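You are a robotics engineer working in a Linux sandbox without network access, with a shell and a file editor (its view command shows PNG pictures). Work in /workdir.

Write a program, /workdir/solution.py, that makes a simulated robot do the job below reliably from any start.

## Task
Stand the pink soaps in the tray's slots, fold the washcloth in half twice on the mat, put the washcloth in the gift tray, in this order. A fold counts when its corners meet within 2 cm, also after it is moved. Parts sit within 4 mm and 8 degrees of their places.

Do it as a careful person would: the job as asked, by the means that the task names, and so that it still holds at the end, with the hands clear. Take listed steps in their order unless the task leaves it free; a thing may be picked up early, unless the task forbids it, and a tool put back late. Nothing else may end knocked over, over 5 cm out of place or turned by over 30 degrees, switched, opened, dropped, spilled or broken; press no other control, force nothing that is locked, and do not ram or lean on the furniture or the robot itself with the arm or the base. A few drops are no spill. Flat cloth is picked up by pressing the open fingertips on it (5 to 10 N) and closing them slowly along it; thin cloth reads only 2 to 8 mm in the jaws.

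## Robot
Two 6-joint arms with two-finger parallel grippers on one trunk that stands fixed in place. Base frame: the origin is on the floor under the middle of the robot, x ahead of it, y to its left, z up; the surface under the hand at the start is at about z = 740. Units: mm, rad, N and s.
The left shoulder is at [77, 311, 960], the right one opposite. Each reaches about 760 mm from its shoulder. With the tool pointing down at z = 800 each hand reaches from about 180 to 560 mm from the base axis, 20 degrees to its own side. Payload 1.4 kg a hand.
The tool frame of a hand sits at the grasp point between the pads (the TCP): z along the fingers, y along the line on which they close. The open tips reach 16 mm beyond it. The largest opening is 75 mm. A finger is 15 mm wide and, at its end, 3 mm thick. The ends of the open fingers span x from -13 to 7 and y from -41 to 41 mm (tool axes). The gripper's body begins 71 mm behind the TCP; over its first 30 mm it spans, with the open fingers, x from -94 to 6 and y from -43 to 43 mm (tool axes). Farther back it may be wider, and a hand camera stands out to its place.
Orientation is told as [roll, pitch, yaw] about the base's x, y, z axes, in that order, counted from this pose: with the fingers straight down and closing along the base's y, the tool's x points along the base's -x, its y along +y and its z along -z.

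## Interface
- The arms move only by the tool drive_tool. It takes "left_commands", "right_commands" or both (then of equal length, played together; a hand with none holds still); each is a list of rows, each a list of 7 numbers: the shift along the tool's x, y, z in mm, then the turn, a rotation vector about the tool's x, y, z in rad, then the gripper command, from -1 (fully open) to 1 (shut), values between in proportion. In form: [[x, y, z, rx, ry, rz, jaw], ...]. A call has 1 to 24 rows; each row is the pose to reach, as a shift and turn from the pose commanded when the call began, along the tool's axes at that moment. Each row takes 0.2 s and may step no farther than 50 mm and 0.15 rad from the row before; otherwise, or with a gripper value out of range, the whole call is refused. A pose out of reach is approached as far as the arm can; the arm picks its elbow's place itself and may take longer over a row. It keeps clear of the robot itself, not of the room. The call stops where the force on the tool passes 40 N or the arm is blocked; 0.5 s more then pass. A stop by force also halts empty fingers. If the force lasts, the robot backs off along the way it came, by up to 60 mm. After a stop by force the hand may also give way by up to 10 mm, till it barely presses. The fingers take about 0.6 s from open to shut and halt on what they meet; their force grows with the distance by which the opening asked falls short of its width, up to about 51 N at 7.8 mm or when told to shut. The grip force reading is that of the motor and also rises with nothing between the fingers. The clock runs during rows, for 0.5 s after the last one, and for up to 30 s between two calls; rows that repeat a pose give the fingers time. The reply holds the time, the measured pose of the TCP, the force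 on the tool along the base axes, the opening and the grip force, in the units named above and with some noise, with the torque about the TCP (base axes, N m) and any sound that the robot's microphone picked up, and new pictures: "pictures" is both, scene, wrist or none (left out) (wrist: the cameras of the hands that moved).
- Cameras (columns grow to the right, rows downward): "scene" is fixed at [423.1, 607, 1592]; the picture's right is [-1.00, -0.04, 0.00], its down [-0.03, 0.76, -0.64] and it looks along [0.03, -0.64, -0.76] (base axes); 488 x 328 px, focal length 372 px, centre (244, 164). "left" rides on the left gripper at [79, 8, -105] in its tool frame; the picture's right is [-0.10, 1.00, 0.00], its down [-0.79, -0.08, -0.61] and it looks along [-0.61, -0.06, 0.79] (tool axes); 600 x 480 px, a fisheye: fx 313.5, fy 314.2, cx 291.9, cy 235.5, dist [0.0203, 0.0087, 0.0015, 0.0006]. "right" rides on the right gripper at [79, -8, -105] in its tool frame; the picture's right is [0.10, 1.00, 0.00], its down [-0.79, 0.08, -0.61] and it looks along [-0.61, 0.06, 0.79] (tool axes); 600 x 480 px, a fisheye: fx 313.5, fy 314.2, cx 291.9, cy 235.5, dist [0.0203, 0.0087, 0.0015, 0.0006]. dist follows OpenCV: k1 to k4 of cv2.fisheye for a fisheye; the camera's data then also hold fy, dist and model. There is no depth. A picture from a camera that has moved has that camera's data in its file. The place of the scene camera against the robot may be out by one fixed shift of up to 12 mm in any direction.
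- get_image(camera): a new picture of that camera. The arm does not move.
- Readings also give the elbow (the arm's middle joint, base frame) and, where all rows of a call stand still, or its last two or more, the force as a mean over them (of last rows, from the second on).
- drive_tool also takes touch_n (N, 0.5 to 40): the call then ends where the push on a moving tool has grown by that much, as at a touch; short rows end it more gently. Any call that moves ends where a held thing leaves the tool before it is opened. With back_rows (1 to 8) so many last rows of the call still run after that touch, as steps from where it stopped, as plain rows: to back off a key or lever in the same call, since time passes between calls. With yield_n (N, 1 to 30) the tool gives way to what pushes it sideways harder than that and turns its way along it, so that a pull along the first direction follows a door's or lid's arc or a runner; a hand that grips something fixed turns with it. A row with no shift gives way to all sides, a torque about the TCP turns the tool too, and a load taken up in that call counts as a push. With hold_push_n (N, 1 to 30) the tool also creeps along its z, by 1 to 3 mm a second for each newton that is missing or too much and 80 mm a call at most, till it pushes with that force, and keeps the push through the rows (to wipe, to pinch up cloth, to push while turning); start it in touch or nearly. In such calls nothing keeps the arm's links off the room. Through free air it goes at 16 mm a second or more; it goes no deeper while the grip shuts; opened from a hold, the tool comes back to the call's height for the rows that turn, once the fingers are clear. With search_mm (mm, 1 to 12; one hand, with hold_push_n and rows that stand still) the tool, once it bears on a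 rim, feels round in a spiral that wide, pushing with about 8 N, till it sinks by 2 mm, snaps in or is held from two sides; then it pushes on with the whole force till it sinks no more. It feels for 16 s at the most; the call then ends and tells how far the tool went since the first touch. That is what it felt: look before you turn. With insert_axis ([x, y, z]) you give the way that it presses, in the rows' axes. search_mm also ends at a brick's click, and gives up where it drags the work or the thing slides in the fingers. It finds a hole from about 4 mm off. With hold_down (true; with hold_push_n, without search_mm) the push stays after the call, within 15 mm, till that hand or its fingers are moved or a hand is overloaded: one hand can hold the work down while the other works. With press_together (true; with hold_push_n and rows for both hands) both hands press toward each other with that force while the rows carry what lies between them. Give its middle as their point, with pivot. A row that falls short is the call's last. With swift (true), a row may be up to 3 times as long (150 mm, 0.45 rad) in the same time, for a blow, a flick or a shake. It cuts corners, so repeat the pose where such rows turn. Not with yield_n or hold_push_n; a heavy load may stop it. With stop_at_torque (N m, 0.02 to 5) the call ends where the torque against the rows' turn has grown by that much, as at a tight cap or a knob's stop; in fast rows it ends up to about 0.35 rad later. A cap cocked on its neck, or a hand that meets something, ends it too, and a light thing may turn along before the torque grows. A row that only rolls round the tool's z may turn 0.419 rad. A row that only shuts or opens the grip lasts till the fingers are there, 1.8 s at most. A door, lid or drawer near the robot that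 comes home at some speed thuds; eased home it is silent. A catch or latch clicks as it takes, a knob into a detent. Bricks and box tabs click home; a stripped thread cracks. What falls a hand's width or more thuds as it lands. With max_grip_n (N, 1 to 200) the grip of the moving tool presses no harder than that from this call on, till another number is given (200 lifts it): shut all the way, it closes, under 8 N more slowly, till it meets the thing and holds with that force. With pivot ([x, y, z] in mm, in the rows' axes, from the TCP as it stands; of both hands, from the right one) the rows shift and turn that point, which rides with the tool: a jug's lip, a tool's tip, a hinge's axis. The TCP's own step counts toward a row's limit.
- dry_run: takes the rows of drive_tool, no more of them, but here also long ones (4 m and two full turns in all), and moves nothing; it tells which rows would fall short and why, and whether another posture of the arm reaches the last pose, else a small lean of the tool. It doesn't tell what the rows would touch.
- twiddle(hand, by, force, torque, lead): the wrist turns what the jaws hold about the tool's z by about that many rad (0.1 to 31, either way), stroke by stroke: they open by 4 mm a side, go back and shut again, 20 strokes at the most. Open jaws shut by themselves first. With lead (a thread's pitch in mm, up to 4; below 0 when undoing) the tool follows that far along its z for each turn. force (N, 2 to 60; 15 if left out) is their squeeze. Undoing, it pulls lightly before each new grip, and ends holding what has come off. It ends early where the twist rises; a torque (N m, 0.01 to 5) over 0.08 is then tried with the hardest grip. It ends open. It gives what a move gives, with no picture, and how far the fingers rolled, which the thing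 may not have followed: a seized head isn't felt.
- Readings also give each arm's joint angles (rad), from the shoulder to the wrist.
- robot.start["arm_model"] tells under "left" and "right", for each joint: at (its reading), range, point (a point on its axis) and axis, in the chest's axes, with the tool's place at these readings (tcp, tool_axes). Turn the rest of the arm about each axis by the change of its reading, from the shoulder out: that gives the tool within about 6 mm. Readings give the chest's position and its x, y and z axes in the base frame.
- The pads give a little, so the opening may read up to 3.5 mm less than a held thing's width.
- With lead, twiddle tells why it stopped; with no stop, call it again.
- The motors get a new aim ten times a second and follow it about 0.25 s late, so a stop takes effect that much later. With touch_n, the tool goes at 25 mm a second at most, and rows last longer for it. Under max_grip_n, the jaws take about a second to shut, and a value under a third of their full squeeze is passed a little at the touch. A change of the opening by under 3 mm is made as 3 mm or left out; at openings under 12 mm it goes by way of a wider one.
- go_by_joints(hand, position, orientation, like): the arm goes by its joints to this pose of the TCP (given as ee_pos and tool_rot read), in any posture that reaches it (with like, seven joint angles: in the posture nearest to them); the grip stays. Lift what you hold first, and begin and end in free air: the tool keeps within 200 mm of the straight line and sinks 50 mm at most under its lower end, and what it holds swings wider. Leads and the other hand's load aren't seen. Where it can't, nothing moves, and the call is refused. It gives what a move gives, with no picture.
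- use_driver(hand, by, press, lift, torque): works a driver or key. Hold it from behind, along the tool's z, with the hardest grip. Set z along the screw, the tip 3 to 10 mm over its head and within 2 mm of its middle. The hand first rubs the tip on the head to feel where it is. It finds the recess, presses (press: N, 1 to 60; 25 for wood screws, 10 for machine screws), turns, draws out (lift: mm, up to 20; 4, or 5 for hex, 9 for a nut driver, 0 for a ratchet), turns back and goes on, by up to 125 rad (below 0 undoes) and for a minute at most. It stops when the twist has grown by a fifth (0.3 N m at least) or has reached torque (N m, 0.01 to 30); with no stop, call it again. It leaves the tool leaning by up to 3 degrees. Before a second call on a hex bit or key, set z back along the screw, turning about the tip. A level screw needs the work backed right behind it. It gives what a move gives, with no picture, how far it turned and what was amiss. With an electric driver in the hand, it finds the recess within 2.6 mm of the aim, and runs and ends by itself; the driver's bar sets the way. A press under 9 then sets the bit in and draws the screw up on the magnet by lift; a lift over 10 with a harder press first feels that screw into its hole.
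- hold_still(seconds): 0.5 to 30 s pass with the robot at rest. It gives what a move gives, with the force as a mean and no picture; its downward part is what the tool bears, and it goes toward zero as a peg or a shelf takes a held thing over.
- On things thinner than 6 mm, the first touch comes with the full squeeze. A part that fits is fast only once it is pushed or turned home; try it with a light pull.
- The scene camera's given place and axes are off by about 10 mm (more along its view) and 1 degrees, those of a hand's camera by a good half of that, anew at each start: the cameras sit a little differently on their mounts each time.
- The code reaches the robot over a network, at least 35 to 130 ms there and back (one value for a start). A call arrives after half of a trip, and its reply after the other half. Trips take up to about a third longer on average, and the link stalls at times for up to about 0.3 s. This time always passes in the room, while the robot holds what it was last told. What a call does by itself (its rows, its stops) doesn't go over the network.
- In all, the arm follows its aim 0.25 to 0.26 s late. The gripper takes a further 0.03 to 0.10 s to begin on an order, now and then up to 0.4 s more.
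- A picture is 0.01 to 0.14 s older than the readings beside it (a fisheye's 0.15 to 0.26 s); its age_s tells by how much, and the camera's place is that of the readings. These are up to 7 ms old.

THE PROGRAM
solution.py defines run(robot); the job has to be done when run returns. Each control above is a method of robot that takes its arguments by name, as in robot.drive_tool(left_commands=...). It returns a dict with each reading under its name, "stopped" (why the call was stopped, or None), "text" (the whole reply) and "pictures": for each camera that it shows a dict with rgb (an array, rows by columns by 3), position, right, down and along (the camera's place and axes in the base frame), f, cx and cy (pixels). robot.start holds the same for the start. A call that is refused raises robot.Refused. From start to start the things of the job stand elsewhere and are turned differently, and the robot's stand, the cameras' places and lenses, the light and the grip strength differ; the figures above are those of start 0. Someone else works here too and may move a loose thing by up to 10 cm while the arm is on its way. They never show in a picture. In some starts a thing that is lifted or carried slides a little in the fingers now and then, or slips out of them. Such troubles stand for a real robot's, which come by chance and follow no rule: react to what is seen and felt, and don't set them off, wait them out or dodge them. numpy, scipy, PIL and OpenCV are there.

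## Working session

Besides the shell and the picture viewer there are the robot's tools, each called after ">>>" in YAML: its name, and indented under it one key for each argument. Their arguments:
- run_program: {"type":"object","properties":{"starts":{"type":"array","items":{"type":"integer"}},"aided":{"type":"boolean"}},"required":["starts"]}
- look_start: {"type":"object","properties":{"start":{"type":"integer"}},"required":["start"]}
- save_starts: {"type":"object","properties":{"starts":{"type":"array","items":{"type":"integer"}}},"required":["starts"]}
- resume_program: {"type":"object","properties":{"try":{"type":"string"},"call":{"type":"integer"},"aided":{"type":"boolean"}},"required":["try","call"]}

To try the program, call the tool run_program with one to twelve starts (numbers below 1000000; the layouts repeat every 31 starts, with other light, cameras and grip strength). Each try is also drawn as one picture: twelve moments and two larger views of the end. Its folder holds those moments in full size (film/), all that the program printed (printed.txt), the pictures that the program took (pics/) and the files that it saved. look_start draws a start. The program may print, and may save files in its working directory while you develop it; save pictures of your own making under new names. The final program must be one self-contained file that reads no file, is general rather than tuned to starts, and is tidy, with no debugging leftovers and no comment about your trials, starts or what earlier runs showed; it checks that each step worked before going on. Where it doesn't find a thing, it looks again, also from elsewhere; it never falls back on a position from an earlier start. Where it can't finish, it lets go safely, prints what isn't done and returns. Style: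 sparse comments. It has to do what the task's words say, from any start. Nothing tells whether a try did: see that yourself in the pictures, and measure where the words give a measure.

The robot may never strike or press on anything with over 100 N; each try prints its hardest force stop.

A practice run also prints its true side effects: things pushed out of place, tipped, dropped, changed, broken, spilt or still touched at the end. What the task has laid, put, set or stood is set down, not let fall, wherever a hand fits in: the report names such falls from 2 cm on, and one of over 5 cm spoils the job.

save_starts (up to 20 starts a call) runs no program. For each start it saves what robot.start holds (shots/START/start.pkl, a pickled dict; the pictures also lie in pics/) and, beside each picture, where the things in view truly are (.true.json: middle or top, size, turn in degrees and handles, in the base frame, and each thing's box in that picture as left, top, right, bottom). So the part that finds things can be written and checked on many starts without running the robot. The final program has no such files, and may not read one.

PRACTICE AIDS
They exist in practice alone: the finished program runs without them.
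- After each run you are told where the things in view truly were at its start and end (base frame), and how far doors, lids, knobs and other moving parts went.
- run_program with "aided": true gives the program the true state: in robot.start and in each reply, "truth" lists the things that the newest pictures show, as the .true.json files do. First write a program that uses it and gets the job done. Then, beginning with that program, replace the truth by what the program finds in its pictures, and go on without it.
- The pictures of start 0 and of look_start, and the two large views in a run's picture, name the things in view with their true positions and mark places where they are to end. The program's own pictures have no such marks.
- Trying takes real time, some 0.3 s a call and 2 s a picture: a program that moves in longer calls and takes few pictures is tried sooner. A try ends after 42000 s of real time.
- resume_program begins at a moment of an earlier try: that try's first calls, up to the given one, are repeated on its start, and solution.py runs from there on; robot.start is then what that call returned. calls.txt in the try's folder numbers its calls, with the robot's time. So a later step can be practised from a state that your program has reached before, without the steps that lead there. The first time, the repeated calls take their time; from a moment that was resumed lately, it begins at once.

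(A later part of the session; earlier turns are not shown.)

```bash
cd /workdir; ls runs/003_start0 runs/003_start0/pics; grep -v '^left\|^chest pos\|elbow' runs/003_start0/printed.txt | cut -c1-400 | head -90; cat runs/003_start0/calls.txt | cut -c1-150
```

```text
runs/003_start0:
calls.txt
film
film.png
pics
printed.txt
solution.py

runs/003_start0/pics:
000_left.json
000_left.png
000_right.json
000_right.png
000_scene.json
000_scene.png
005_right.json
005_right.png
020_right.json
020_right.png
020_scene.json
020_scene.png
022_right.json
022_right.png
022_scene.json
022_scene.png
023_right.json
023_right.png
023_scene.json
023_scene.png
/workdir/runs/003_start0 3.13.15 (main, Aug  5 2026, 12:25:43) [GCC 15.3.0] 2
['Refused', 'start']
dict_keys(['stopped', 'text', 'right hand would fall short', 'truth', 'pictures']) right hand would fall short: row 1 (row 1: joint 4 at its end (1 is at the shoulder); short by 408.0 mm and 0.0 rad; no clear posture reaches the last pose from here) 0.13525390625
every row is in reach 0.2190392017364502
right_ee_pos: [457.2, -124.8, 900.6]
right_tool_rot: [0.008, -0.01, 0.001]
right_force: [-10.1, -3.6, -2.0]
right_moment: [-0.03, -0.03, -0.09]
right_width: 75.0
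right_gripper_force: 0.0
right_joint angles: [0.377, 0.857, 0.0, 0.922, 1.351, 1.566, 0.375]
right joints allow a turn about the tool's z of: [1.745, -2.443]
chest axes: [[1.0, 0.0, 0.0], [0.0, 1.0, 0.0], [0.0, 0.0, 1.0]] 1.204329252243042
time_s: 3.5
right_ee_pos: [457.4, -124.8, 900.6]
right_tool_rot: [0.01, -0.012, 0.001]
right_force: [-5.8, -1.4, -1.6]
right_mean force: [-6.19, -2.0, -1.23]
right_moment: [0.01, -0.04, -0.08]
right_width: 75.0
right_gripper_force: 0.1
right_joint angles: [0.377, 0.857, 0.0, 0.92, 1.351, 1.566, 0.375]
chest axes: [[1.0, 0.0, 0.0], [0.0, 1.0, 0.0], [0.0, 0.0, 1.0]] 2.0005087852478027
dict_keys(['stopped', 'text', 'taken', 'truth', 'pictures']) taken 2.689939022064209
[458.1, -124.7, 900.3] [0.008, -0.009, 0.001] [-5.8, -1.5, -2.0] 3.1137895584106445
[459.1, -124.2, 900.4] [0.009, -0.007, 0.002] [-4.9, -1.4, -0.8] 3.5415289402008057
[459.9, -124.0, 900.5] [0.009, -0.007, 0.002] [-10.2, -3.1, -1.5] 4.016228199005127
[460.7, -123.5, 900.7] [0.007, -0.007, 0.002] [-10.5, -3.9, -2.7] 4.448408126831055
[461.7, -123.3, 900.5] [0.009, -0.007, 0.002] [-9.4, -3.0, -2.6] 4.886084318161011
[462.6, -123.9, 900.4] [0.009, -0.007, 0.002] [-9.9, -2.6, -2.0] 5.32250714302063
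[462.9, -123.8, 900.0] [0.009, -0.009, 0.002] [1.7, 1.2, 1.1] 5.746211528778076
[458.8, -124.9, 893.5] [0.002, 0.009, 0.002] [5.2, 2.6, 0.9] 6.1729044914245605
[456.5, -125.0, 890.6] [0.0, 0.015, 0.004] [5.7, 1.8, 0.1] 6.583256006240845
[455.3, -125.0, 891.3] [0.0, 0.012, 0.004] [6.4, 2.9, 0.7] 7.098114013671875
[453.3, -125.5, 891.1] [0.0, 0.014, 0.005] [5.4, 2.3, 0.8] 7.512524127960205
[452.4, -125.4, 891.8] [0.0, 0.012, 0.006] [6.4, 2.6, 0.0] 7.931731939315796
time_s: 14.1
right_ee_pos: [451.8, -125.0, 888.4]
right_tool_rot: [0.0, 0.012, 0.007]
right_force: [3.3, 0.8, 0.6]
right_moment: [0.0, 0.05, -0.01]
right_width: 75.0
right_gripper_force: 0.0
right_joint angles: [0.38, 0.862, 0.0, 0.965, 1.326, 1.567, 0.374]
right joints allow a turn about the tool's z of: [1.571, -2.443]
chest axes: [[1.0, 0.0, 0.0], [0.0, 1.0, 0.0], [0.0, 0.0, 1.0]]
stopped in row 1 (right hand): the force on the tool changed by as much as was asked; the commanded pose now lies on the row's line, as far along as the tool got 9.105234861373901
time_s: 15.1
right_ee_pos: [451.8, -124.7, 888.3]
right_tool_rot: [0.002, 0.012, 0.007]
right_force: [2.2, -0.2, 0.1]
right_mean force: [0.95, 0.64, 0.16]
right_moment: [-0.06, 0.04, 0.0]
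right_width: 75.0
right_gripper_force: 0.1
right_joint angles: [0.38, 0.862, 0.0, 0.965, 1.326, 1.564, 0.374]
right joints allow a turn about the tool's z of: [1.571, -2.443]
chest axes: [[1.0, 0.0, 0.0], [0.0, 1.0, 0.0], [0.0, 0.0, 1.0]] 9.604878664016724
time_s: 18.7
right_ee_pos: [451.7, -123.8, 866.8]
right_tool_rot: [0.005, 0.009, 0.007]
right_force: [4.9, 2.1, 0.8]
right_mean force: [4.99, 1.88, 0.79]
right_moment: [0.01, 0.04, -0.01]
right_width: 0.0
right_gripper_force: 39.1
right_joint angles: [0.382, 0.862, 0.0, 1.049, 1.237, 1.562, 0.375]
right joints allow a turn about the tool's z of: [1.571, -2.443]
chest axes: [[1.0, 0.0, 0.0], [0.0, 1.0, 0.0], [0.0, 0.0, 1.0]] 12.098089218139648
time_s: 20.1
right_ee_pos: [451.4, -124.2, 944.9]
right_tool_rot: [0.012, -0.009, 0.007]
right_force: [-8.0, -3.3, -3.0]
right_moment: [0.04, -0.02, -0.02]
right_width: 0.0
right_gripper_force: 39.5
right_joint angles: [0.382, 0.86, 0.0, 0.74, 1.529, 1.562, 0.374]
right hand out of reach, approached as far as the arm can: row 4 (row 4: joint 4 at its end (1 is at the shoulder); short by 8.0 mm and 0.0 rad)
right joints allow a turn about the tool's z of: [1.571, -2.443]
chest axes: [[1.0, 0.0, 0.0], [0.0, 1.0, 0.0], [0.0, 0.0, 1.0]] 13.494400978088379 [{'name': 'washcloth', 'centre': [441.0, -27.0, 760.0], 'corners': [[518.0, -118.0, 767.0], [516.0, -23.0, 752.0], [392.0, 100.0, 747.0], [309.0, -40.0, 754.0]], 'top_z': 798.0, 'own_corners': [[454.0, -25.0, 745.0], [529.0, -109.0, 745.0], [321.0, -20.0, 745.0], [446.0, 112.0, 746.0]], 'lies_open': 0.4}]
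1 0.1 s dry_run
2 0.1 s dry_run
3 1.9 s drive_tool
4 3.5 s hold_still
5 3.6 s get_image
6 4.4 s drive_tool
7 5.2 s drive_tool
8 6.0 s drive_tool
9 6.7 s drive_tool
10 7.5 s drive_tool
11 8.3 s drive_tool
12 9.1 s drive_tool
13 9.9 s drive_tool
14 10.7 s drive_tool
15 11.5 s drive_tool
16 12.3 s drive_tool
17 13.1 s drive_tool
18 14.1 s drive_tool
19 15.1 s drive_tool
20 18.7 s drive_tool
21 20.1 s drive_tool
```

```bash
cd /workdir; cat > dev/base0.py <<'E'
import numpy as np, time, pickle, os, sys
from scipy.spatial.transform import Rotation as Rot
DOWN=np.diag([-1.,1.,-1.])
def rv(v): return Rot.from_rotvec(v).as_matrix()
def vr(R): return Rot.from_matrix(R).as_rotvec()
def rpy(a): return Rot.from_euler('xyz',a).as_matrix()@DOWN
def Rx(a): c,s=np.cos(a),np.sin(a); return np.array([[1,0,0],[0,c,-s],[0,s,c]])
def Ry(a): c,s=np.cos(a),np.sin(a); return np.array([[c,0,s],[0,1,0],[-s,0,c]])
def Rz(a): c,s=np.cos(a),np.sin(a); return np.array([[c,-s,0],[s,c,0],[0,0,1]])
def ori(yaw,lean=0): return Rz(yaw)@Ry(-lean)@DOWN
SIDE={'left':1,'right':-1}
LO=np.array([-2.583,-1.535,0.30,-1.535,0.035,-2.059]); HI=np.array([3.019,2.059,3.054,1.535,3.106,2.059])
T0=np.array([[0,0,1],[0,1,0],[-1,0,0.]])
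def fk(h,q,full=False):
    s=SIDE[h]; p0=np.array([60,300.*s,960]); R=Rz(-s*q[0]); a=[np.array([0,0,-s*1.])]+[R[:,1]]*3
    p1=p0+R@[20,0,0]; R=R@Ry(q[1]); p2=p1+R@[0,0,264]; R=R@Ry(q[2]-np.pi/2); p3=p2+R@[245,0,60]
    R=R@Ry(q[3]); p4=p3+R@[74,0,0]; a.append(s*R[:,2]); R=R@Rz(s*(q[4]-np.pi/2)); a.append(-s*R[:,0]); R=R@Rx(-s*q[5])@T0
    p=p4+R@[44,0,166.3]
    if full: return p,R,np.array([p0,p1,p2,p3,p4,p4]),np.array(a)
    return p,R
def ik(h,p,R,margin=0.):
    s=SIDE[h]; w=p-R@[44,0,166.3]-[60,300.*s,960]
    az=np.arctan2(w[1],w[0]); M=Rz(-az)@R@T0.T
    b=np.arcsin(np.clip(M[1,0],-1,1)); pit=np.arctan2(-M[2,0],M[0,0]); roll=np.arctan2(-M[1,2],M[1,1])
    r=np.hypot(w[0],w[1])-20-74*np.cos(pit); z=w[2]+74*np.sin(pit); L=np.hypot(245,60)
    c=(r*r+z*z-264**2-L*L)/(2*264*L)
    if abs(c)>1: return None
    e=np.arccos(c); q2=np.arctan2(r,z)-np.arctan2(L*np.sin(e),264+L*np.cos(e)); q3=e+np.arctan2(60,245)
    q=np.array([-s*az,q2,q3,pit-q2-q3+np.pi/2,np.pi/2+s*b,-s*roll])
    return q if np.all(q>=LO+margin) and np.all(q<=HI-margin) else None
def getq(r,h): return np.array(r[h+'_joint angles'])[[0,1,3,4,5,6]]
def getpose(r,h): return np.array(r[h+'_ee_pos']),rpy(r[h+'_tool_rot'])
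E
python3 - <<'E'
exec(open('/workdir/dev/base0.py').read())
np.set_printoptions(precision=3,suppress=True,linewidth=200)
for s in (0,4,7):
  d=pickle.load(open(f'/workdir/shots/{s}/start.pkl','rb'))
  for h in SIDE:
    q=getq(d,h); p,R=fk(h,q); p2,R2=getpose(d,h)
    print(p-p2,vr(R@R2.T),ik(h,p2,R2)-q)
rng=np.random.default_rng(0)
for h in SIDE:
  for i in range(3):
    q=np.array([0.3,0.8,1.2,.5,1.5,0])+rng.uniform(-.7,.7,6); print(ik(h,*fk(h,q))-q)
for lean in (-20,0,15,30,45,60):
  print(lean,[(z,[r for r in range(100,800,5) if ik('right',np.array([60+r,-300,z]),ori(0,np.radians(lean))) is not None][::1][0:1]+[r for r in range(100,800,5) if ik('right',np.array([60+r,-300,z]),ori(0,np.radians(lean))) is not None][-1:]) for z in (760,800,850,900,950,1000,1050,1100,1200)])
E
```

```text
[0.51  0.098 0.261] [ 0.001 -0.002  0.   ] [-0.001  0.     0.001  0.001 -0.    -0.001]
[0.285 0.038 0.093] [-0.001 -0.001  0.001] [-0.    -0.001  0.002 -0.001 -0.001  0.001]
[-0.385 -0.161  0.101] [-0.  0.  0.] [-0.001  0.001 -0.001  0.     0.    -0.001]
[-0.056 -0.076  0.184] [-0.     0.001 -0.   ] [ 0.    -0.     0.001 -0.001 -0.     0.   ]
[-0.384 -0.195 -0.411] [-0.  0.  0.] [-0.     0.001 -0.003  0.001  0.    -0.   ]
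[ 0.293 -0.358 -0.312] [-0.     0.001  0.   ] [ 0.001 -0.001  0.     0.    -0.     0.001]
[ 0.  0. -0.  0.  0.  0.]
[-0.  0. -0.  0.  0.  0.]
[ 0. -0.  0. -0.  0. -0.]
[-0. -0.  0. -0.  0.  0.]
[ 0.  0.  0. -0.  0.  0.]
[-0. -0.  0. -0.  0. -0.]
-20 [(760, [100, 405]), (800, [100, 395]), (850, [100, 370]), (900, [100, 330]), (950, [100, 260]), (1000, []), (1050, []), (1100, []), (1200, [])]
0 [(760, [100, 490]), (800, [100, 485]), (850, [100, 470]), (900, [100, 450]), (950, [100, 415]), (1000, [100, 350]), (1050, []), (1100, []), (1200, [])]
15 [(760, [115, 550]), (800, [100, 545]), (850, [100, 535]), (900, [100, 520]), (950, [100, 495]), (1000, [100, 465]), (1050, [120, 410]), (1100, []), (1200, [])]
30 [(760, [185, 615]), (800, [155, 610]), (850, [100, 600]), (900, [100, 585]), (950, [100, 565]), (1000, [100, 540]), (1050, [100, 505]), (1100, [125, 455]), (1200, [])]
45 [(760, [245, 670]), (800, [235, 670]), (850, [135, 665]), (900, [115, 655]), (950, [100, 635]), (1000, [100, 615]), (1050, [100, 580]), (1100, [100, 545]), (1200, [170, 425])]
60 [(760, [315, 720]), (800, [295, 720]), (850, [280, 715]), (900, [180, 710]), (950, [155, 700]), (1000, [125, 680]), (1050, [125, 655]), (1100, [125, 625]), (1200, [125, 530])]
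```

```bash
cd /workdir; cat dev/base0.py - > solution.py <<'E'
def run(robot):
    log=[]; rng=np.random.default_rng(1)
    cmd={h:getpose(robot.start,h) for h in SIDE}
    home={h:getq(robot.start,h) for h in SIDE}
    def goq(h,q1):
        r0=robot.go_by_joints
        q0=ik(h,*cmd[h]); n=int(np.ceil(max(np.abs(q1-q0).max()/0.07,np.linalg.norm(fk(h,q1)[0]-cmd[h][0])/30,1)))
        path=[fk(h,q0+(q1-q0)*(i+1)/n) for i in range(n)]
        for k in range(0,n,24):
            p0,R0=cmd[h]; ch=path[k:k+24]
            r=robot.drive_tool(**{h+'_commands':[[*(R0.T@(p-p0)),*vr(R0.T@R),-1] for p,R in ch]})
            cmd[h]=ch[-1]
            if r['stopped'] or 'reach' in r['text']: print(r['text'][-400:])
        return q0
    for h in ('right','left'):
        s=SIDE[h]
        p,R=np.array([300,300.*s,980]),ori(0,0.1)
        r=robot.go_by_joints(hand=h,position=list(p),orientation=[0,-0.1,0]); cmd[h]=(p,R)
        print(r['text'][-900:])
    for h in ('right','left'):
        s=SIDE[h]; k=0
        while k<28:
            p=np.array([rng.uniform(200,520),rng.uniform(-200,100) if h=='right' else rng.uniform(-100,200),rng.uniform(880,1050)])
            R=ori(rng.uniform(-1.5,1.5),rng.uniform(-0.4,0.5))@Rx(rng.uniform(-.3,.3))
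            q=ik(h,p,R,0.1)
            if q is None: continue
            c=p+R@[79,0,-105]; d=R@np.array([-0.40,0,0.9]); t=c+d*(742-c[2])/d[2]
            if np.hypot(t[0]-470,t[1]+60)>110: continue
            k+=1
            q0=goq(h,q); r=robot.hold_still(seconds=0.5); im=robot.get_image(camera=h)
            log.append(dict(h=h,q0=q0,qc=q,r={a:b for a,b in r.items() if a!='pictures'},pic=im['pictures'][h]))
        goq(h,ik(h,np.array([300,300.*s,980]),ori(0,0.1)))
    pickle.dump(log,open('log.pkl','wb'))
E
```

```text
(no output)
```

>>> run_program:
  starts: [27,58]

```text
start 27: the program ran to its end; ended at 302 s after 184 calls; force stops 0; side effects: none; picture: runs/004_start27/film.png
truly, at the start (base frame, mm): gift tray middle [468.0, -312.0, 755.0], turned -8.0 degrees; guest soap middle [250.0, 278.0, 767.0], turned 0.0 degrees; guest soap middle [339.0, 241.0, 767.0], turned -79.0 degrees; guest soap middle [621.0, 240.0, 767.0], turned 152.0 degrees; guest soap middle [461.0, 297.0, 767.0], turned -15.0 degrees; washcloth middle [390.0, 27.0, 761.0], its own corners [[401.0, 19.0, 745.0], [488.0, -50.0, 745.0], [261.0, -7.0, 747.0], [361.0, 160.0, 746.0]], 40% lying open; mat top [388.0, 10.0, 742.0], turned -90.0 degrees; gift tray top [435.0, -307.0, 745.0], turned -8.0 degrees; banded soap bar middle [348.0, 320.0, 755.0], turned -4.0 degrees; brown mailer right inner wall middle [347.0, 413.0, 741.0], turned to -0.0 degrees (shut 90.0, open 0.0); brown mailer right wall top middle [347.0, 443.0, 741.0], turned to -0.0 degrees (shut 90.0, open 0.0); brown mailer right outer wall middle [347.0, 474.0, 741.0], turned to -0.0 degrees (shut 90.0, open 0.0); brown mailer right front ear middle [270.0, 483.0, 741.0],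 turned to -0.0 degrees (shut 90.0, open 0.0); brown mailer right back ear middle [425.0, 483.0, 741.0], turned to 0.0 degrees (shut 90.0, open 0.0)
truly, at the end (base frame, mm): gift tray middle [468.0, -312.0, 755.0], turned -8.0 degrees; guest soap middle [250.0, 278.0, 767.0], turned 0.0 degrees; guest soap middle [339.0, 241.0, 767.0], turned -79.0 degrees; guest soap middle [621.0, 240.0, 767.0], turned 152.0 degrees; guest soap middle [461.0, 297.0, 767.0], turned -15.0 degrees; washcloth middle [390.0, 27.0, 761.0], its own corners [[401.0, 19.0, 745.0], [488.0, -50.0, 745.0], [261.0, -7.0, 747.0], [361.0, 160.0, 746.0]], 40% lying open; mat top [388.0, 10.0, 742.0], turned -90.0 degrees; gift tray top [435.0, -307.0, 745.0], turned -8.0 degrees; banded soap bar middle [348.0, 320.0, 755.0], turned -4.0 degrees; brown mailer right inner wall middle [347.0, 413.0, 741.0], turned to -0.0 degrees (shut 90.0, open 0.0); brown mailer right wall top middle [347.0, 443.0, 741.0], turned to -0.0 degrees (shut 90.0, open 0.0); brown mailer right outer wall middle [347.0, 474.0, 741.0], turned to -0.0 degrees (shut 90.0, open 0.0); brown mailer right back ear middle [425.0, 483.0, 741.0], turned to 0.0 degrees (shut 90.0, open 0.0); brown mailer right lid wing middle [504.0, 493.0, 741.0], turned to 0.0 degrees (shut 90.0, open 0.0); brown mailer middle [347.0, 590.0, 741.0], turned -90.0 degrees; brown mailer back wall middle [426.0, 590.0, 741.0], turned to -0.0 degrees (shut 90.0, open 0.0)
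truly, parts that move: brown mailer right inner wall turns from 90 (shut) to 0 (open) degrees: -0 at the start, -0 to -0 on the way, -0 at the end; brown mailer right wall top turns from 90 (shut) to 0 (open) degrees: -0 at the start, -0 to -0 on the way, -0 at the end; brown mailer right outer wall turns from 90 (shut) to 0 (open) degrees: -0 at the start, -0 to -0 on the way, -0 at the end; brown mailer right front ear turns from 90 (shut) to 0 (open) degrees: -0 at the start, -0 to -0 on the way, -0 at the end; brown mailer right back ear turns from 90 (shut) to 0 (open) degrees: 0 at the start, 0 to 0 on the way, 0 at the end; brown mailer right lid wing turns from 90 (shut) to 0 (open) degrees: 0 at the start, 0 to 0 on the way, 0 at the end; brown mailer front wall turns from 90 (shut) to 0 (open) degrees: 0 at the start, 0 to 0 on the way, 0 at the end; brown mailer back wall turns from 90 (shut) to 0 (open) degrees: -0 at the start, -0 to -0 on the way, -0 at the end
time_s: 1.1
left_ee_pos: [310.9, 119.4, 962.3]
left_tool_rot: [-0.005, 0.0, -0.003]
left_force: [-1.0, 0.7, 0.5]
left_moment: [-0.01, -0.02, -0.01]
left_width: 75.1
left_gripper_force: 0.0
left_joint angles: [0.548, 0.281, 0.0, 1.574, 1.283, 1.566, 0.543]
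left_elbow: [139.1, 252.0, 1214.0]
right_ee_pos: [303.1, -299.3, 980.6]
right_tool_rot: [-0.004, -0.104, 0.0]
right_force: [3.0, 1.4, 2.1]
right_moment: [-0.04, -0.02, -0.05]
right_width: 75.1
right_gripper_force: 0.1
right_joint angles: [0.005, -0.038, 0.0, 1.848, 1.227, 1.574, 0.005]
right_elbow: [70.1, -300.0, 1224.1]
chest position: [-0.1, 0.0, 960.2]
chest axes: [[1.0, -0.0001, 0.0], [0.0001, 1.0, 0.0], [0.0, 0.0, 1.0]]
time_s: 2.2
left_ee_pos: [301.8, 299.3, 978.8]
left_tool_rot: [0.0, -0.096, 0.003]
left_force: [3.4, -0.7, 1.1]
left_moment: [-0.04, 0.03, 0.05]
left_width: 75.1
left_gripper_force: 0.0
left_joint angles: [0.002, -0.037, 0.0, 1.855, 1.227, 1.573, 0.007]
left_elbow: [70.0, 300.1, 1224.1]
right_ee_pos: [302.9, -299.5, 980.1]
right_tool_rot: [-0.003, -0.102, 0.004]
right_force: [1.9, 1.1, 0.4]
right_moment: [-0.04, 0.0, -0.04]
right_width: 75.1
right_gripper_force: 0.1
right_joint angles: [0.005, -0.038, 0.0, 1.85, 1.227, 1.576, 0.002]
right_elbow: [70.1, -300.0, 1224.1]
chest position: [-0.1, 0.0, 960.2]
chest axes: [[1.0, 0.0001, 0.0], [-0.0001, 1.0, 0.0], [0.0, 0.0, 1.0]]

start 58: the program ran to its end; ended at 309 s after 184 calls; force stops 0; side effects: none; picture: runs/004_start58/film.png
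truly, at the start (base frame, mm): gift tray middle [468.0, -312.0, 755.0], turned -8.0 degrees; guest soap middle [250.0, 278.0, 767.0], turned 0.0 degrees; guest soap middle [339.0, 241.0, 767.0], turned -79.0 degrees; guest soap middle [621.0, 240.0, 767.0], turned 152.0 degrees; guest soap middle [461.0, 297.0, 767.0], turned -15.0 degrees; washcloth middle [390.0, 27.0, 761.0], its own corners [[401.0, 19.0, 745.0], [488.0, -50.0, 745.0], [261.0, -7.0, 747.0], [361.0, 160.0, 746.0]], 40% lying open; mat top [388.0, 10.0, 742.0], turned -90.0 degrees; gift tray top [435.0, -307.0, 745.0], turned -8.0 degrees; brown mailer right front ear middle [270.0, 483.0, 741.0], turned to -0.0 degrees (shut 90.0, open 0.0); brown mailer right outer wall middle [347.0, 474.0, 741.0], turned to -0.0 degrees (shut 90.0, open 0.0); brown mailer right wall top middle [347.0, 443.0, 741.0], turned to -0.0 degrees (shut 90.0, open 0.0); brown mailer right inner wall middle [347.0, 413.0, 741.0], turned to -0.0 degrees (shut 90.0, open 0.0); brown mailer front wall middle [269.0, 590.0, 741.0], turned to 0.0 degrees (shut 90.0, open 0.0); brown mailer middle [347.0, 590.0, 741.0], turned -90.0 degrees; banded soap bar middle [348.0, 320.0, 755.0], turned -4.0 degrees; brown mailer right back ear middle [425.0, 483.0, 741.0], turned to 0.0 degrees (shut 90.0, open 0.0)
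truly, at the end (base frame, mm): gift tray middle [468.0, -312.0, 755.0], turned -8.0 degrees; guest soap middle [250.0, 278.0, 767.0], turned 0.0 degrees; guest soap middle [339.0, 241.0, 767.0], turned -79.0 degrees; guest soap middle [621.0, 240.0, 767.0], turned 152.0 degrees; guest soap middle [461.0, 297.0, 767.0], turned -15.0 degrees; washcloth middle [390.0, 27.0, 761.0], its own corners [[401.0, 19.0, 745.0], [488.0, -50.0, 745.0], [261.0, -7.0, 747.0], [361.0, 160.0, 746.0]], 40% lying open; mat top [388.0, 10.0, 742.0], turned -90.0 degrees; gift tray top [435.0, -307.0, 745.0], turned -8.0 degrees; banded soap bar middle [348.0, 320.0, 755.0], turned -4.0 degrees; brown mailer right inner wall middle [347.0, 413.0, 741.0], turned to -0.0 degrees (shut 90.0, open 0.0); brown mailer right wall top middle [347.0, 443.0, 741.0], turned to -0.0 degrees (shut 90.0, open 0.0); brown mailer right outer wall middle [347.0, 474.0, 741.0], turned to -0.0 degrees (shut 90.0, open 0.0); brown mailer right back ear middle [425.0, 483.0, 741.0], turned to 0.0 degrees (shut 90.0, open 0.0); brown mailer right lid wing middle [504.0, 493.0, 741.0], turned to 0.0 degrees (shut 90.0, open 0.0); brown mailer middle [347.0, 590.0, 741.0], turned -90.0 degrees; brown mailer back wall middle [426.0, 590.0, 741.0], turned to -0.0 degrees (shut 90.0, open 0.0)
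truly, parts that move: brown mailer right front ear turns from 90 (shut) to 0 (open) degrees: -0 at the start, -0 to -0 on the way, -0 at the end; brown mailer right outer wall turns from 90 (shut) to 0 (open) degrees: -0 at the start, -0 to -0 on the way, -0 at the end; brown mailer right wall top turns from 90 (shut) to 0 (open) degrees: -0 at the start, -0 to -0 on the way, -0 at the end; brown mailer right inner wall turns from 90 (shut) to 0 (open) degrees: -0 at the start, -0 to -0 on the way, -0 at the end; brown mailer front wall turns from 90 (shut) to 0 (open) degrees: 0 at the start, 0 to 0 on the way, 0 at the end; brown mailer right back ear turns from 90 (shut) to 0 (open) degrees: 0 at the start, 0 to 0 on the way, 0 at the end; brown mailer right lid wing turns from 90 (shut) to 0 (open) degrees: 0 at the start, 0 to 0 on the way, 0 at the end; brown mailer back wall turns from 90 (shut) to 0 (open) degrees: -0 at the start, -0 to -0 on the way, -0 at the end
time_s: 1.1
left_ee_pos: [253.8, 474.3, 1016.7]
left_tool_rot: [0.01, 0.0, 0.003]
left_force: [0.0, 0.6, -0.7]
left_moment: [0.01, 0.0, -0.01]
left_width: 75.0
left_gripper_force: 0.1
left_joint angles: [-0.628, 0.089, 0.0, 1.587, 1.459, 1.58, -0.625]
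left_elbow: [94.8, 326.1, 1223.0]
right_ee_pos: [303.5, -299.6, 979.9]
right_tool_rot: [0.0, -0.103, -0.007]
right_force: [2.4, 0.5, 1.1]
right_moment: [-0.02, -0.03, -0.03]
right_width: 75.0
right_gripper_force: 0.0
right_joint angles: [0.0, -0.037, 0.0, 1.85, 1.227, 1.573, 0.007]
right_elbow: [69.8, -300.2, 1223.9]
chest position: [0.1, 0.2, 959.9]
chest axes: [[1.0, 0.0, 0.0], [0.0, 1.0, 0.0], [0.0, 0.0, 1.0]]
time_s: 2.3
left_ee_pos: [301.1, 300.2, 980.1]
left_tool_rot: [-0.002, -0.094, 0.0]
left_force: [3.1, 1.5, 2.0]
left_moment: [0.0, 0.03, -0.06]
left_width: 75.0
left_gripper_force: 0.1
left_joint angles: [-0.003, -0.038, 0.0, 1.85, 1.236, 1.567, -0.003]
left_elbow: [70.1, 300.0, 1224.1]
right_ee_pos: [302.2, -299.9, 979.4]
right_tool_rot: [-0.002, -0.101, -0.002]
right_force: [2.6, 0.9, 0.1]
right_moment: [-0.02, -0.03, -0.04]
right_width: 75.0
right_gripper_force: 0.0
right_joint angles: [0.002, -0.04, 0.0, 1.854, 1.225, 1.573, 0.003]
right_elbow: [68.9, -299.9, 1223.9]
chest position: [0.1, 0.2, 959.9]
chest axes: [[1.0, 0.0, 0.0], [0.0, 1.0, 0.0], [0.0, 0.0, 1.0]]
```

```bash
cd /workdir; ls runs
```

```text
003_start0
004_start27
004_start58
```

```bash
cd /workdir; python3 - <<'E'
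exec(open('/workdir/dev/base0.py').read())
import cv2
np.set_printoptions(precision=1,suppress=True,linewidth=200)
for s in (27,58):
  log=pickle.load(open(f'runs/004_start{s}/log.pkl','rb'))
  for h in SIDE:
    E=np.array([(ik(h,*getpose(e['r'],h))-e['qc']) for e in log if e['h']==h])*1000; S=np.array([np.sign(e['qc']-e['q0']) for e in log if e['h']==h])
    print(s,h,'pos',np.array([E[S[:,j]>0,j].mean() for j in range(6)]),np.array([E[S[:,j]>0,j].std() for j in range(6)]),'neg',np.array([E[S[:,j]<0,j].mean() for j in range(6)]),np.array([E[S[:,j]<0,j].std() for j in range(6)]))
ims=[e['pic']['rgb'][:,:,::-1] for e in log[:4]+log[28:32]]
cv2.imwrite('out/a.png',cv2.resize(np.vstack([np.hstack(ims[:4]),np.hstack(ims[4:])]),None,fx=.75,fy=.75,interpolation=cv2.INTER_AREA))
E
```

```text
27 left pos [ -3.  -11.5  -2.9  -4.2  -5.5  -6. ] [1.8 4.  4.7 7.3 2.7 2.4] neg [5.  9.8 7.9 1.4 5.7 7.5] [1.3 4.4 8.5 3.4 3.5 3.5]
27 right pos [ -3.2 -10.1  -5.7  -4.5  -5.1  -5.3] [2.1 3.5 5.2 4.5 3.  3.6] neg [ 4.5 11.4  7.9  3.2  6.5  6.2] [1.7 4.7 5.1 4.5 2.6 2.8]
58 left pos [ -2.7 -11.1  -3.8  -7.7  -4.6  -6.1] [1.1 3.5 3.4 5.2 3.  1.8] neg [4.  9.5 8.1 2.3 5.3 6.9] [1.4 3.1 6.5 3.8 2.5 1.9]
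58 right pos [-3.3 -9.9 -3.1 -4.6 -4.4 -5.4] [1.8 2.  4.  2.9 3.6 1.8] neg [3.9 8.8 7.6 3.5 6.9 6.8] [2.  3.8 2.9 3.3 1.9 2.6]
```

View /workdir/out/a.png

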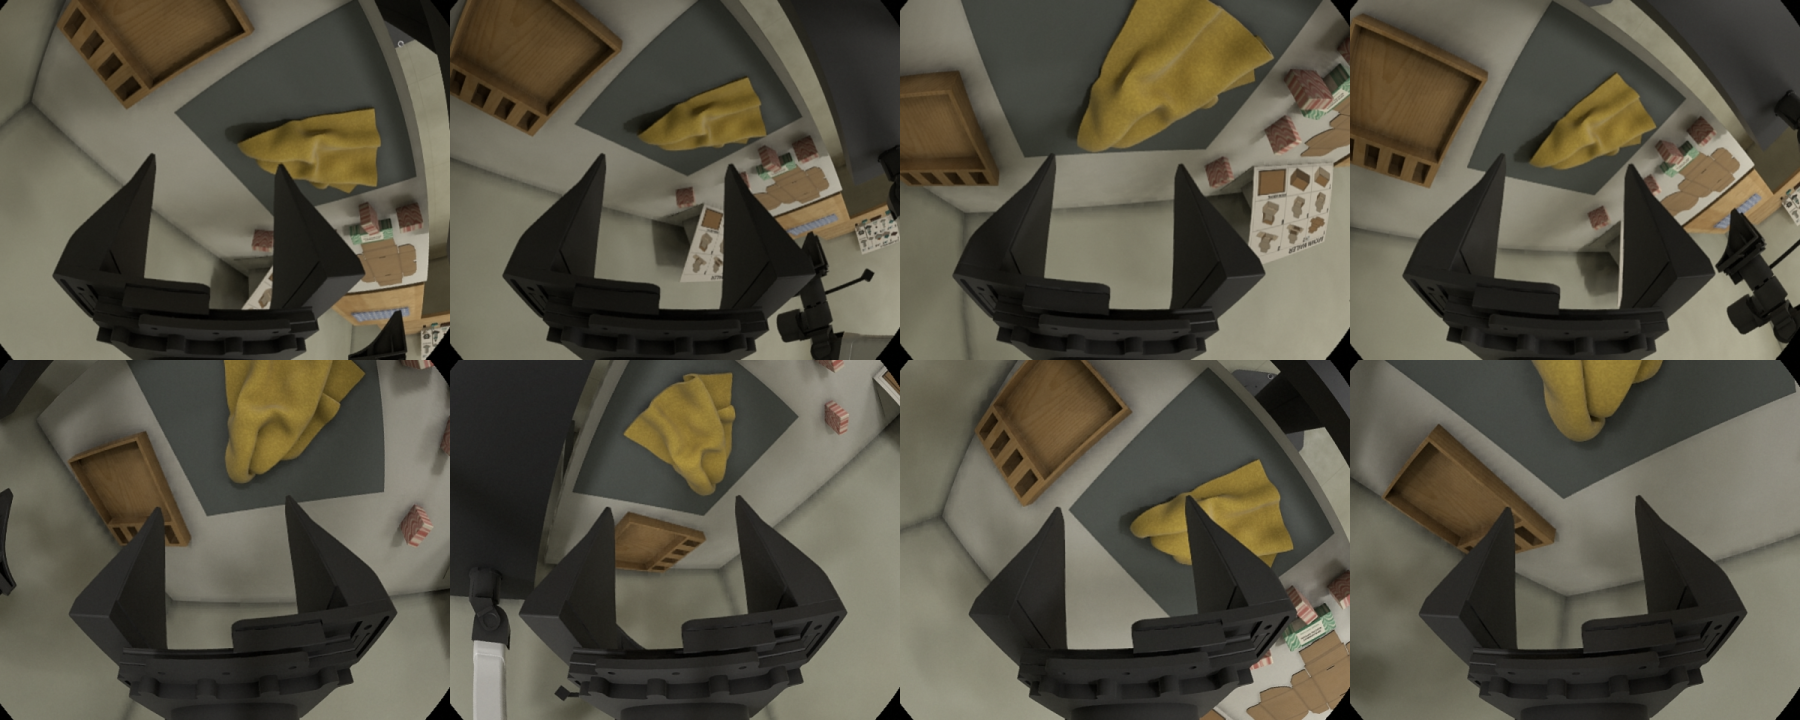

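```bash
cd /workdir; python3 - <<'E'
exec(open('/workdir/dev/base0.py').read())
import cv2
log=pickle.load(open(f'runs/004_start58/log.pkl','rb'))
a=log[1]['pic']['rgb'][0:190,0:240,::-1]; b=cv2.imread('shots/14/pics/000_right.png')[120:310,60:300]
im=np.hstack([a,b]); im=np.clip((im/255.)**0.7*255*1.2,0,255).astype(np.uint8)
cv2.imwrite('out/a.png',cv2.resize(im,None,fx=3.6,fy=3.6,interpolation=cv2.INTER_CUBIC))
E
```

```text
(no output)
```

View /workdir/out/a.png

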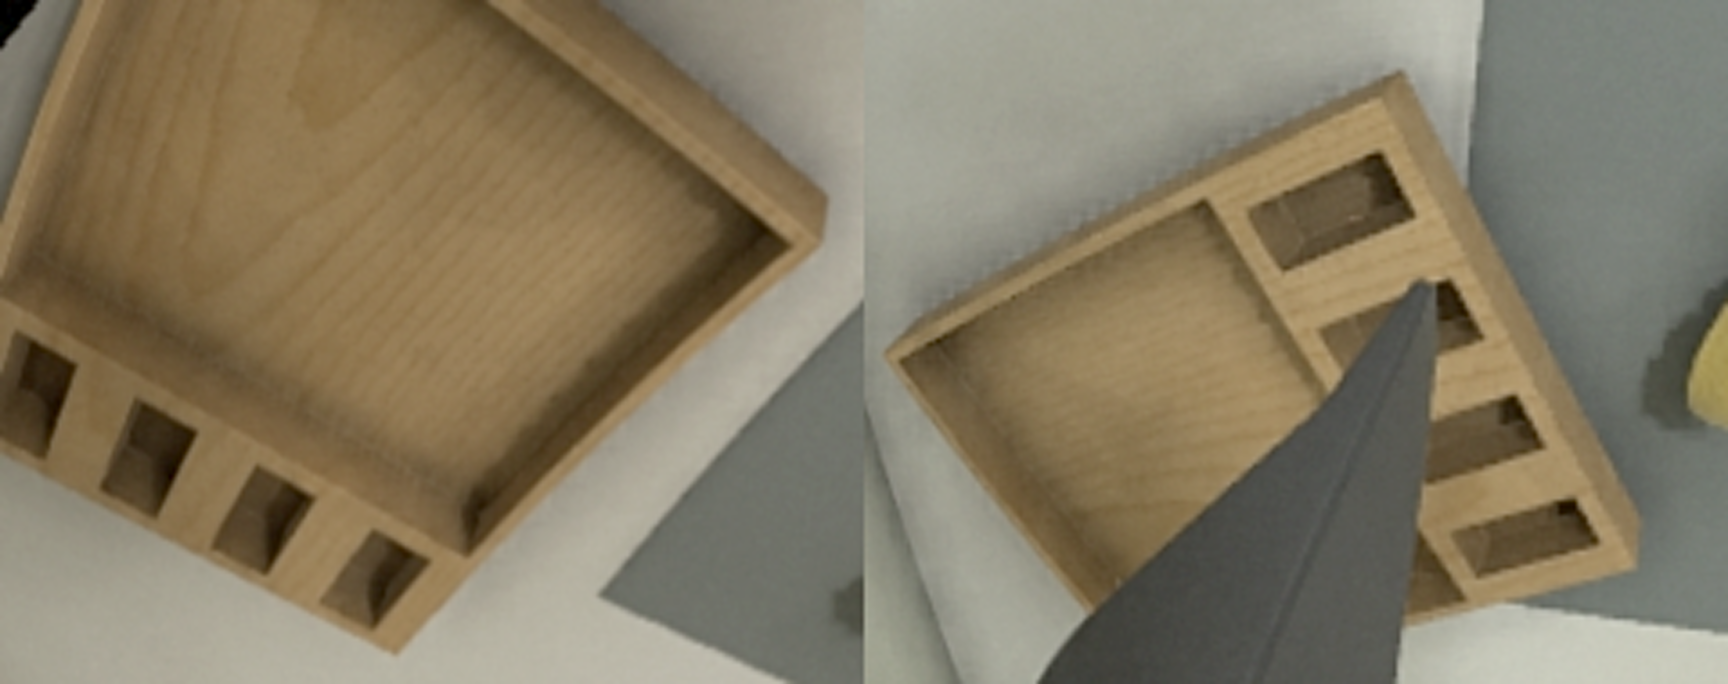

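```bash
cd /workdir; cat > dev/vis0.py <<'E'
import cv2
from scipy.optimize import least_squares
class Cam:
    def __init__(s,pic,C=None,R=None):
        s.pic=pic; s.f=np.array([pic['f'],pic.get('fy',pic['f'])]); s.c=np.array([pic['cx'],pic['cy']]); s.k=pic.get('dist')
        s.C=np.array(pic['position'],float) if C is None else C
        s.R=Rot.from_matrix(np.array([pic['right'],pic['down'],pic['along']]).T).as_matrix() if R is None else R
    def moved(s,x): return Cam(s.pic,s.C+x[:3],rv(x[3:6])@s.R)
    def proj(s,P):
        X=(np.asarray(P,float)-s.C)@s.R
        if s.k is None: return X[...,:2]/np.maximum(X[...,2:],1e-6)*s.f+s.c
        r=np.hypot(X[...,0],X[...,1])+1e-9; t=np.arctan2(r,X[...,2]); u=t*t; k=s.k
        return X[...,:2]*(t*(1+u*(k[0]+u*(k[1]+u*(k[2]+u*k[3]))))/r)[...,None]*s.f+s.c
    def ray(s,uv):
        m=(np.asarray(uv,float)-s.c)/s.f
        if s.k is None: X=np.concatenate([m,np.ones_like(m[...,:1])],-1); X/=np.linalg.norm(X,axis=-1,keepdims=True)
        else:
            d=np.linalg.norm(m,axis=-1)+1e-9; t=d.copy(); k=s.k
            for _ in range(6): u=t*t; t=d/(1+u*(k[0]+u*(k[1]+u*(k[2]+u*k[3]))))
            X=np.concatenate([m*(np.sin(t)/d)[...,None],np.cos(t)[...,None]],-1)
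        return X@s.R.T
    def onz(s,uv,z):
        d=s.ray(uv); return s.C+d*((z-s.C[2])/d[...,2])[...,None]
def sample(img,uv):
    uv=np.asarray(uv,np.float32); sh=uv.shape[:-1]; m=uv.reshape(-1,sh[-1],2) if len(sh)>1 else uv[None]
    o=cv2.remap(img,m,None,cv2.INTER_LINEAR,borderMode=cv2.BORDER_CONSTANT,borderValue=0)
    return o.reshape(sh+img.shape[2:])
def topview(cam,img,z,x0,y0,nx,ny,res):
    X,Y=np.meshgrid(x0+res*np.arange(nx),y0+res*np.arange(ny),indexing='ij')
    return sample(img,cam.proj(np.stack([X,Y,np.full_like(X,z,dtype=float)],-1)))
E
python3 - <<'E'
exec(open('/workdir/dev/base0.py').read()); exec(open('/workdir/dev/vis0.py').read())
import json
np.set_printoptions(precision=2,suppress=True,linewidth=200)
# colour statistics per class in the scene camera
for s in range(0,31,2):
    d=pickle.load(open(f'/workdir/shots/{s}/start.pkl','rb')); T=json.load(open(f'/workdir/shots/{s}/pics/000_scene.true.json'))['things']
    out=[]
    for c in ('scene','right'):
        cam=Cam(d['pictures'][c]); im=d['pictures'][c]['rgb'].astype(np.float32)
        mat=[t for t in T if t['name']=='mat'][0]; a=np.radians(mat['yaw']+90); M=Rz(a); m=np.array(mat['top'])
        def col(p,r=20):
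            g=np.stack(np.meshgrid(np.linspace(-r,r,7),np.linspace(-r,r,7),[0]),-1).reshape(-1,3); return np.median(sample(im,cam.proj(p+g)),0)
        tr=[t for t in T if t['name']=='gift tray' and 'top' in t][0]; cl=[t for t in T if t['name']=='washcloth'][0]
        if c=='scene': tab=col(m+M@[260,60,0]); 
        else: tab=col(m+M@[-130,-215,0],8)
        def f(c): c=np.log(c/tab); return np.array([c[1],c[0]-c[1],c[2]-c[1]])
        out+=[c,tab,f(col(m+M@[110,90,0] if c=='scene' else m+M@[-120,-110,0])),f(col(np.array(tr['top']))),f(col(np.array(cl['centre'])))]
    print(s,*out)
E
```

```text
0 scene [136.19 127.84 108.29] [-0.64 -0.06  0.01] [-0.55  0.23 -0.42] [-0.26  0.15 -0.68] right [135.06 128.38 110.76] [-0.56 -0.06  0.02] [-0.44  0.22 -0.4 ] [-0.18  0.15 -0.59]
2 scene [133.82 135.32 123.59] [-0.59 -0.06  0.03] [-0.38  0.23 -0.34] [-0.    0.15 -0.53] right [116.27 113.62  99.53] [-0.4  -0.07  0.04] [-0.29  0.22 -0.38] [-0.06  0.16 -0.75]
4 scene [120.27 117.28 104.68] [-0.63 -0.05  0.03] [-0.53  0.24 -0.41] [-0.54  0.17 -0.67] right [0. 0. 0.] [inf nan nan] [inf nan nan] [inf nan nan]
6 scene [145.87 144.72 137.84] [-0.64 -0.06  0.01] [-0.65  0.24 -0.4 ] [-0.27  0.16 -0.71] right [158.24 157.16 146.02] [-0.62 -0.06  0.01] [-0.98  0.12 -0.09] [-0.1   0.15 -0.61]
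8 scene [132.13 119.6  103.74] [-0.6  -0.05  0.02] [-0.46  0.23 -0.39] [-0.5   0.16 -0.78] right [0. 0. 0.] [nan nan nan] [inf nan nan] [inf nan nan]
10 scene [165.94 163.   148.5 ] [-0.69 -0.06  0.  ] [-0.45  0.23 -0.38] [-0.57  0.16 -0.7 ] right [105.   101.61  91.58] [-0.17 -0.07 -0.05] [ 0.27  0.18 -0.37] [ 0.52  0.1  -0.56]
12 scene [61.94 59.15 49.34] [-0.74 -0.07 -0.01] [-0.46  0.27 -0.46] [ 0.05  0.15 -0.58] right [100.31  94.05  82.97] [-0.38 -0.07  0.01] [-0.78  0.   -0.01] [ 0.36  0.13 -0.64]
14 scene [123.63 116.38  98.98] [-0.54 -0.06  0.03] [-1.34  0.02  0.01] [ 0.16  0.12 -0.56] right [ 99.34 100.66  88.96] [-0.33 -0.07  0.04] [-0.32  0.23 -0.38] [ 0.14  0.17 -0.64]
16 scene [128.36 141.96 133.89] [-0.43 -0.07  0.05] [-0.45  0.22 -0.34] [ 0.02  0.12 -0.46] right [149.04 153.84 146.47] [-0.41 -0.07  0.04] [-0.41  0.22 -0.37] [ 0.1   0.13 -0.67]
18 scene [137.53 128.22 109.59] [-0.73 -0.04  0.01] [-0.42  0.25 -0.4 ] [-0.17  0.15 -0.59] right [98.96 98.47 87.21] [-0.35 -0.05  0.05] [-0.13  0.23 -0.37] [ 0.05  0.17 -0.61]
20 scene [189.91 178.24 151.64] [-0.69 -0.04 -0.  ] [-0.55  0.23 -0.4 ] [-0.2   0.14 -0.6 ] right [146.18 136.05 113.12] [-0.63 -0.06 -0.  ] [-0.42  0.24 -0.42] [-0.36  0.16 -0.72]
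22 scene [115.88 116.59 108.45] [-0.61 -0.07  0.01] [-0.59  0.24 -0.4 ] [-0.19  0.16 -0.68] right [0. 0. 0.] [inf nan nan] [nan nan nan] [inf nan nan]
24 scene [148.76 143.36 123.69] [-0.51 -0.05  0.03] [-0.27  0.22 -0.33] [ 0.11  0.13 -0.57] right [124.49 120.58 106.03] [-0.44 -0.06  0.04] [-0.86  0.02  0.01] [ 0.05  0.14 -0.63]
26 scene [134.   129.62 114.69] [-0.76 -0.06 -0.  ] [-0.51  0.22 -0.4 ] [-0.12  0.13 -0.58] right [119.29 113.62 101.16] [-0.37 -0.07  0.  ] [-0.89  0.    0.02] [-0.01  0.16 -0.73]
28 scene [133.34 136.17 123.  ] [-0.63 -0.06  0.02] [-0.39  0.23 -0.36] [ 0.08  0.13 -0.56] right [106.79  90.77  61.77] [-0.07 -0.23  0.34] [ 0.02  0.07 -0.07] [ 0.46 -0.02 -0.38]
30 scene [149.45 146.72 132.1 ] [-0.56 -0.06  0.01] [-0.51  0.24 -0.4 ] [-0.15  0.15 -0.66] right [126.76 118.66 107.69] [-0.58 -0.07  0.02] [-0.43  0.22 -0.39] [-0.21  0.15 -0.6 ]<stdin>:16: RuntimeWarning: divide by zero encountered in divide
<stdin>:16: RuntimeWarning: invalid value encountered in scalar subtract
<stdin>:16: RuntimeWarning: invalid value encountered in divide
```

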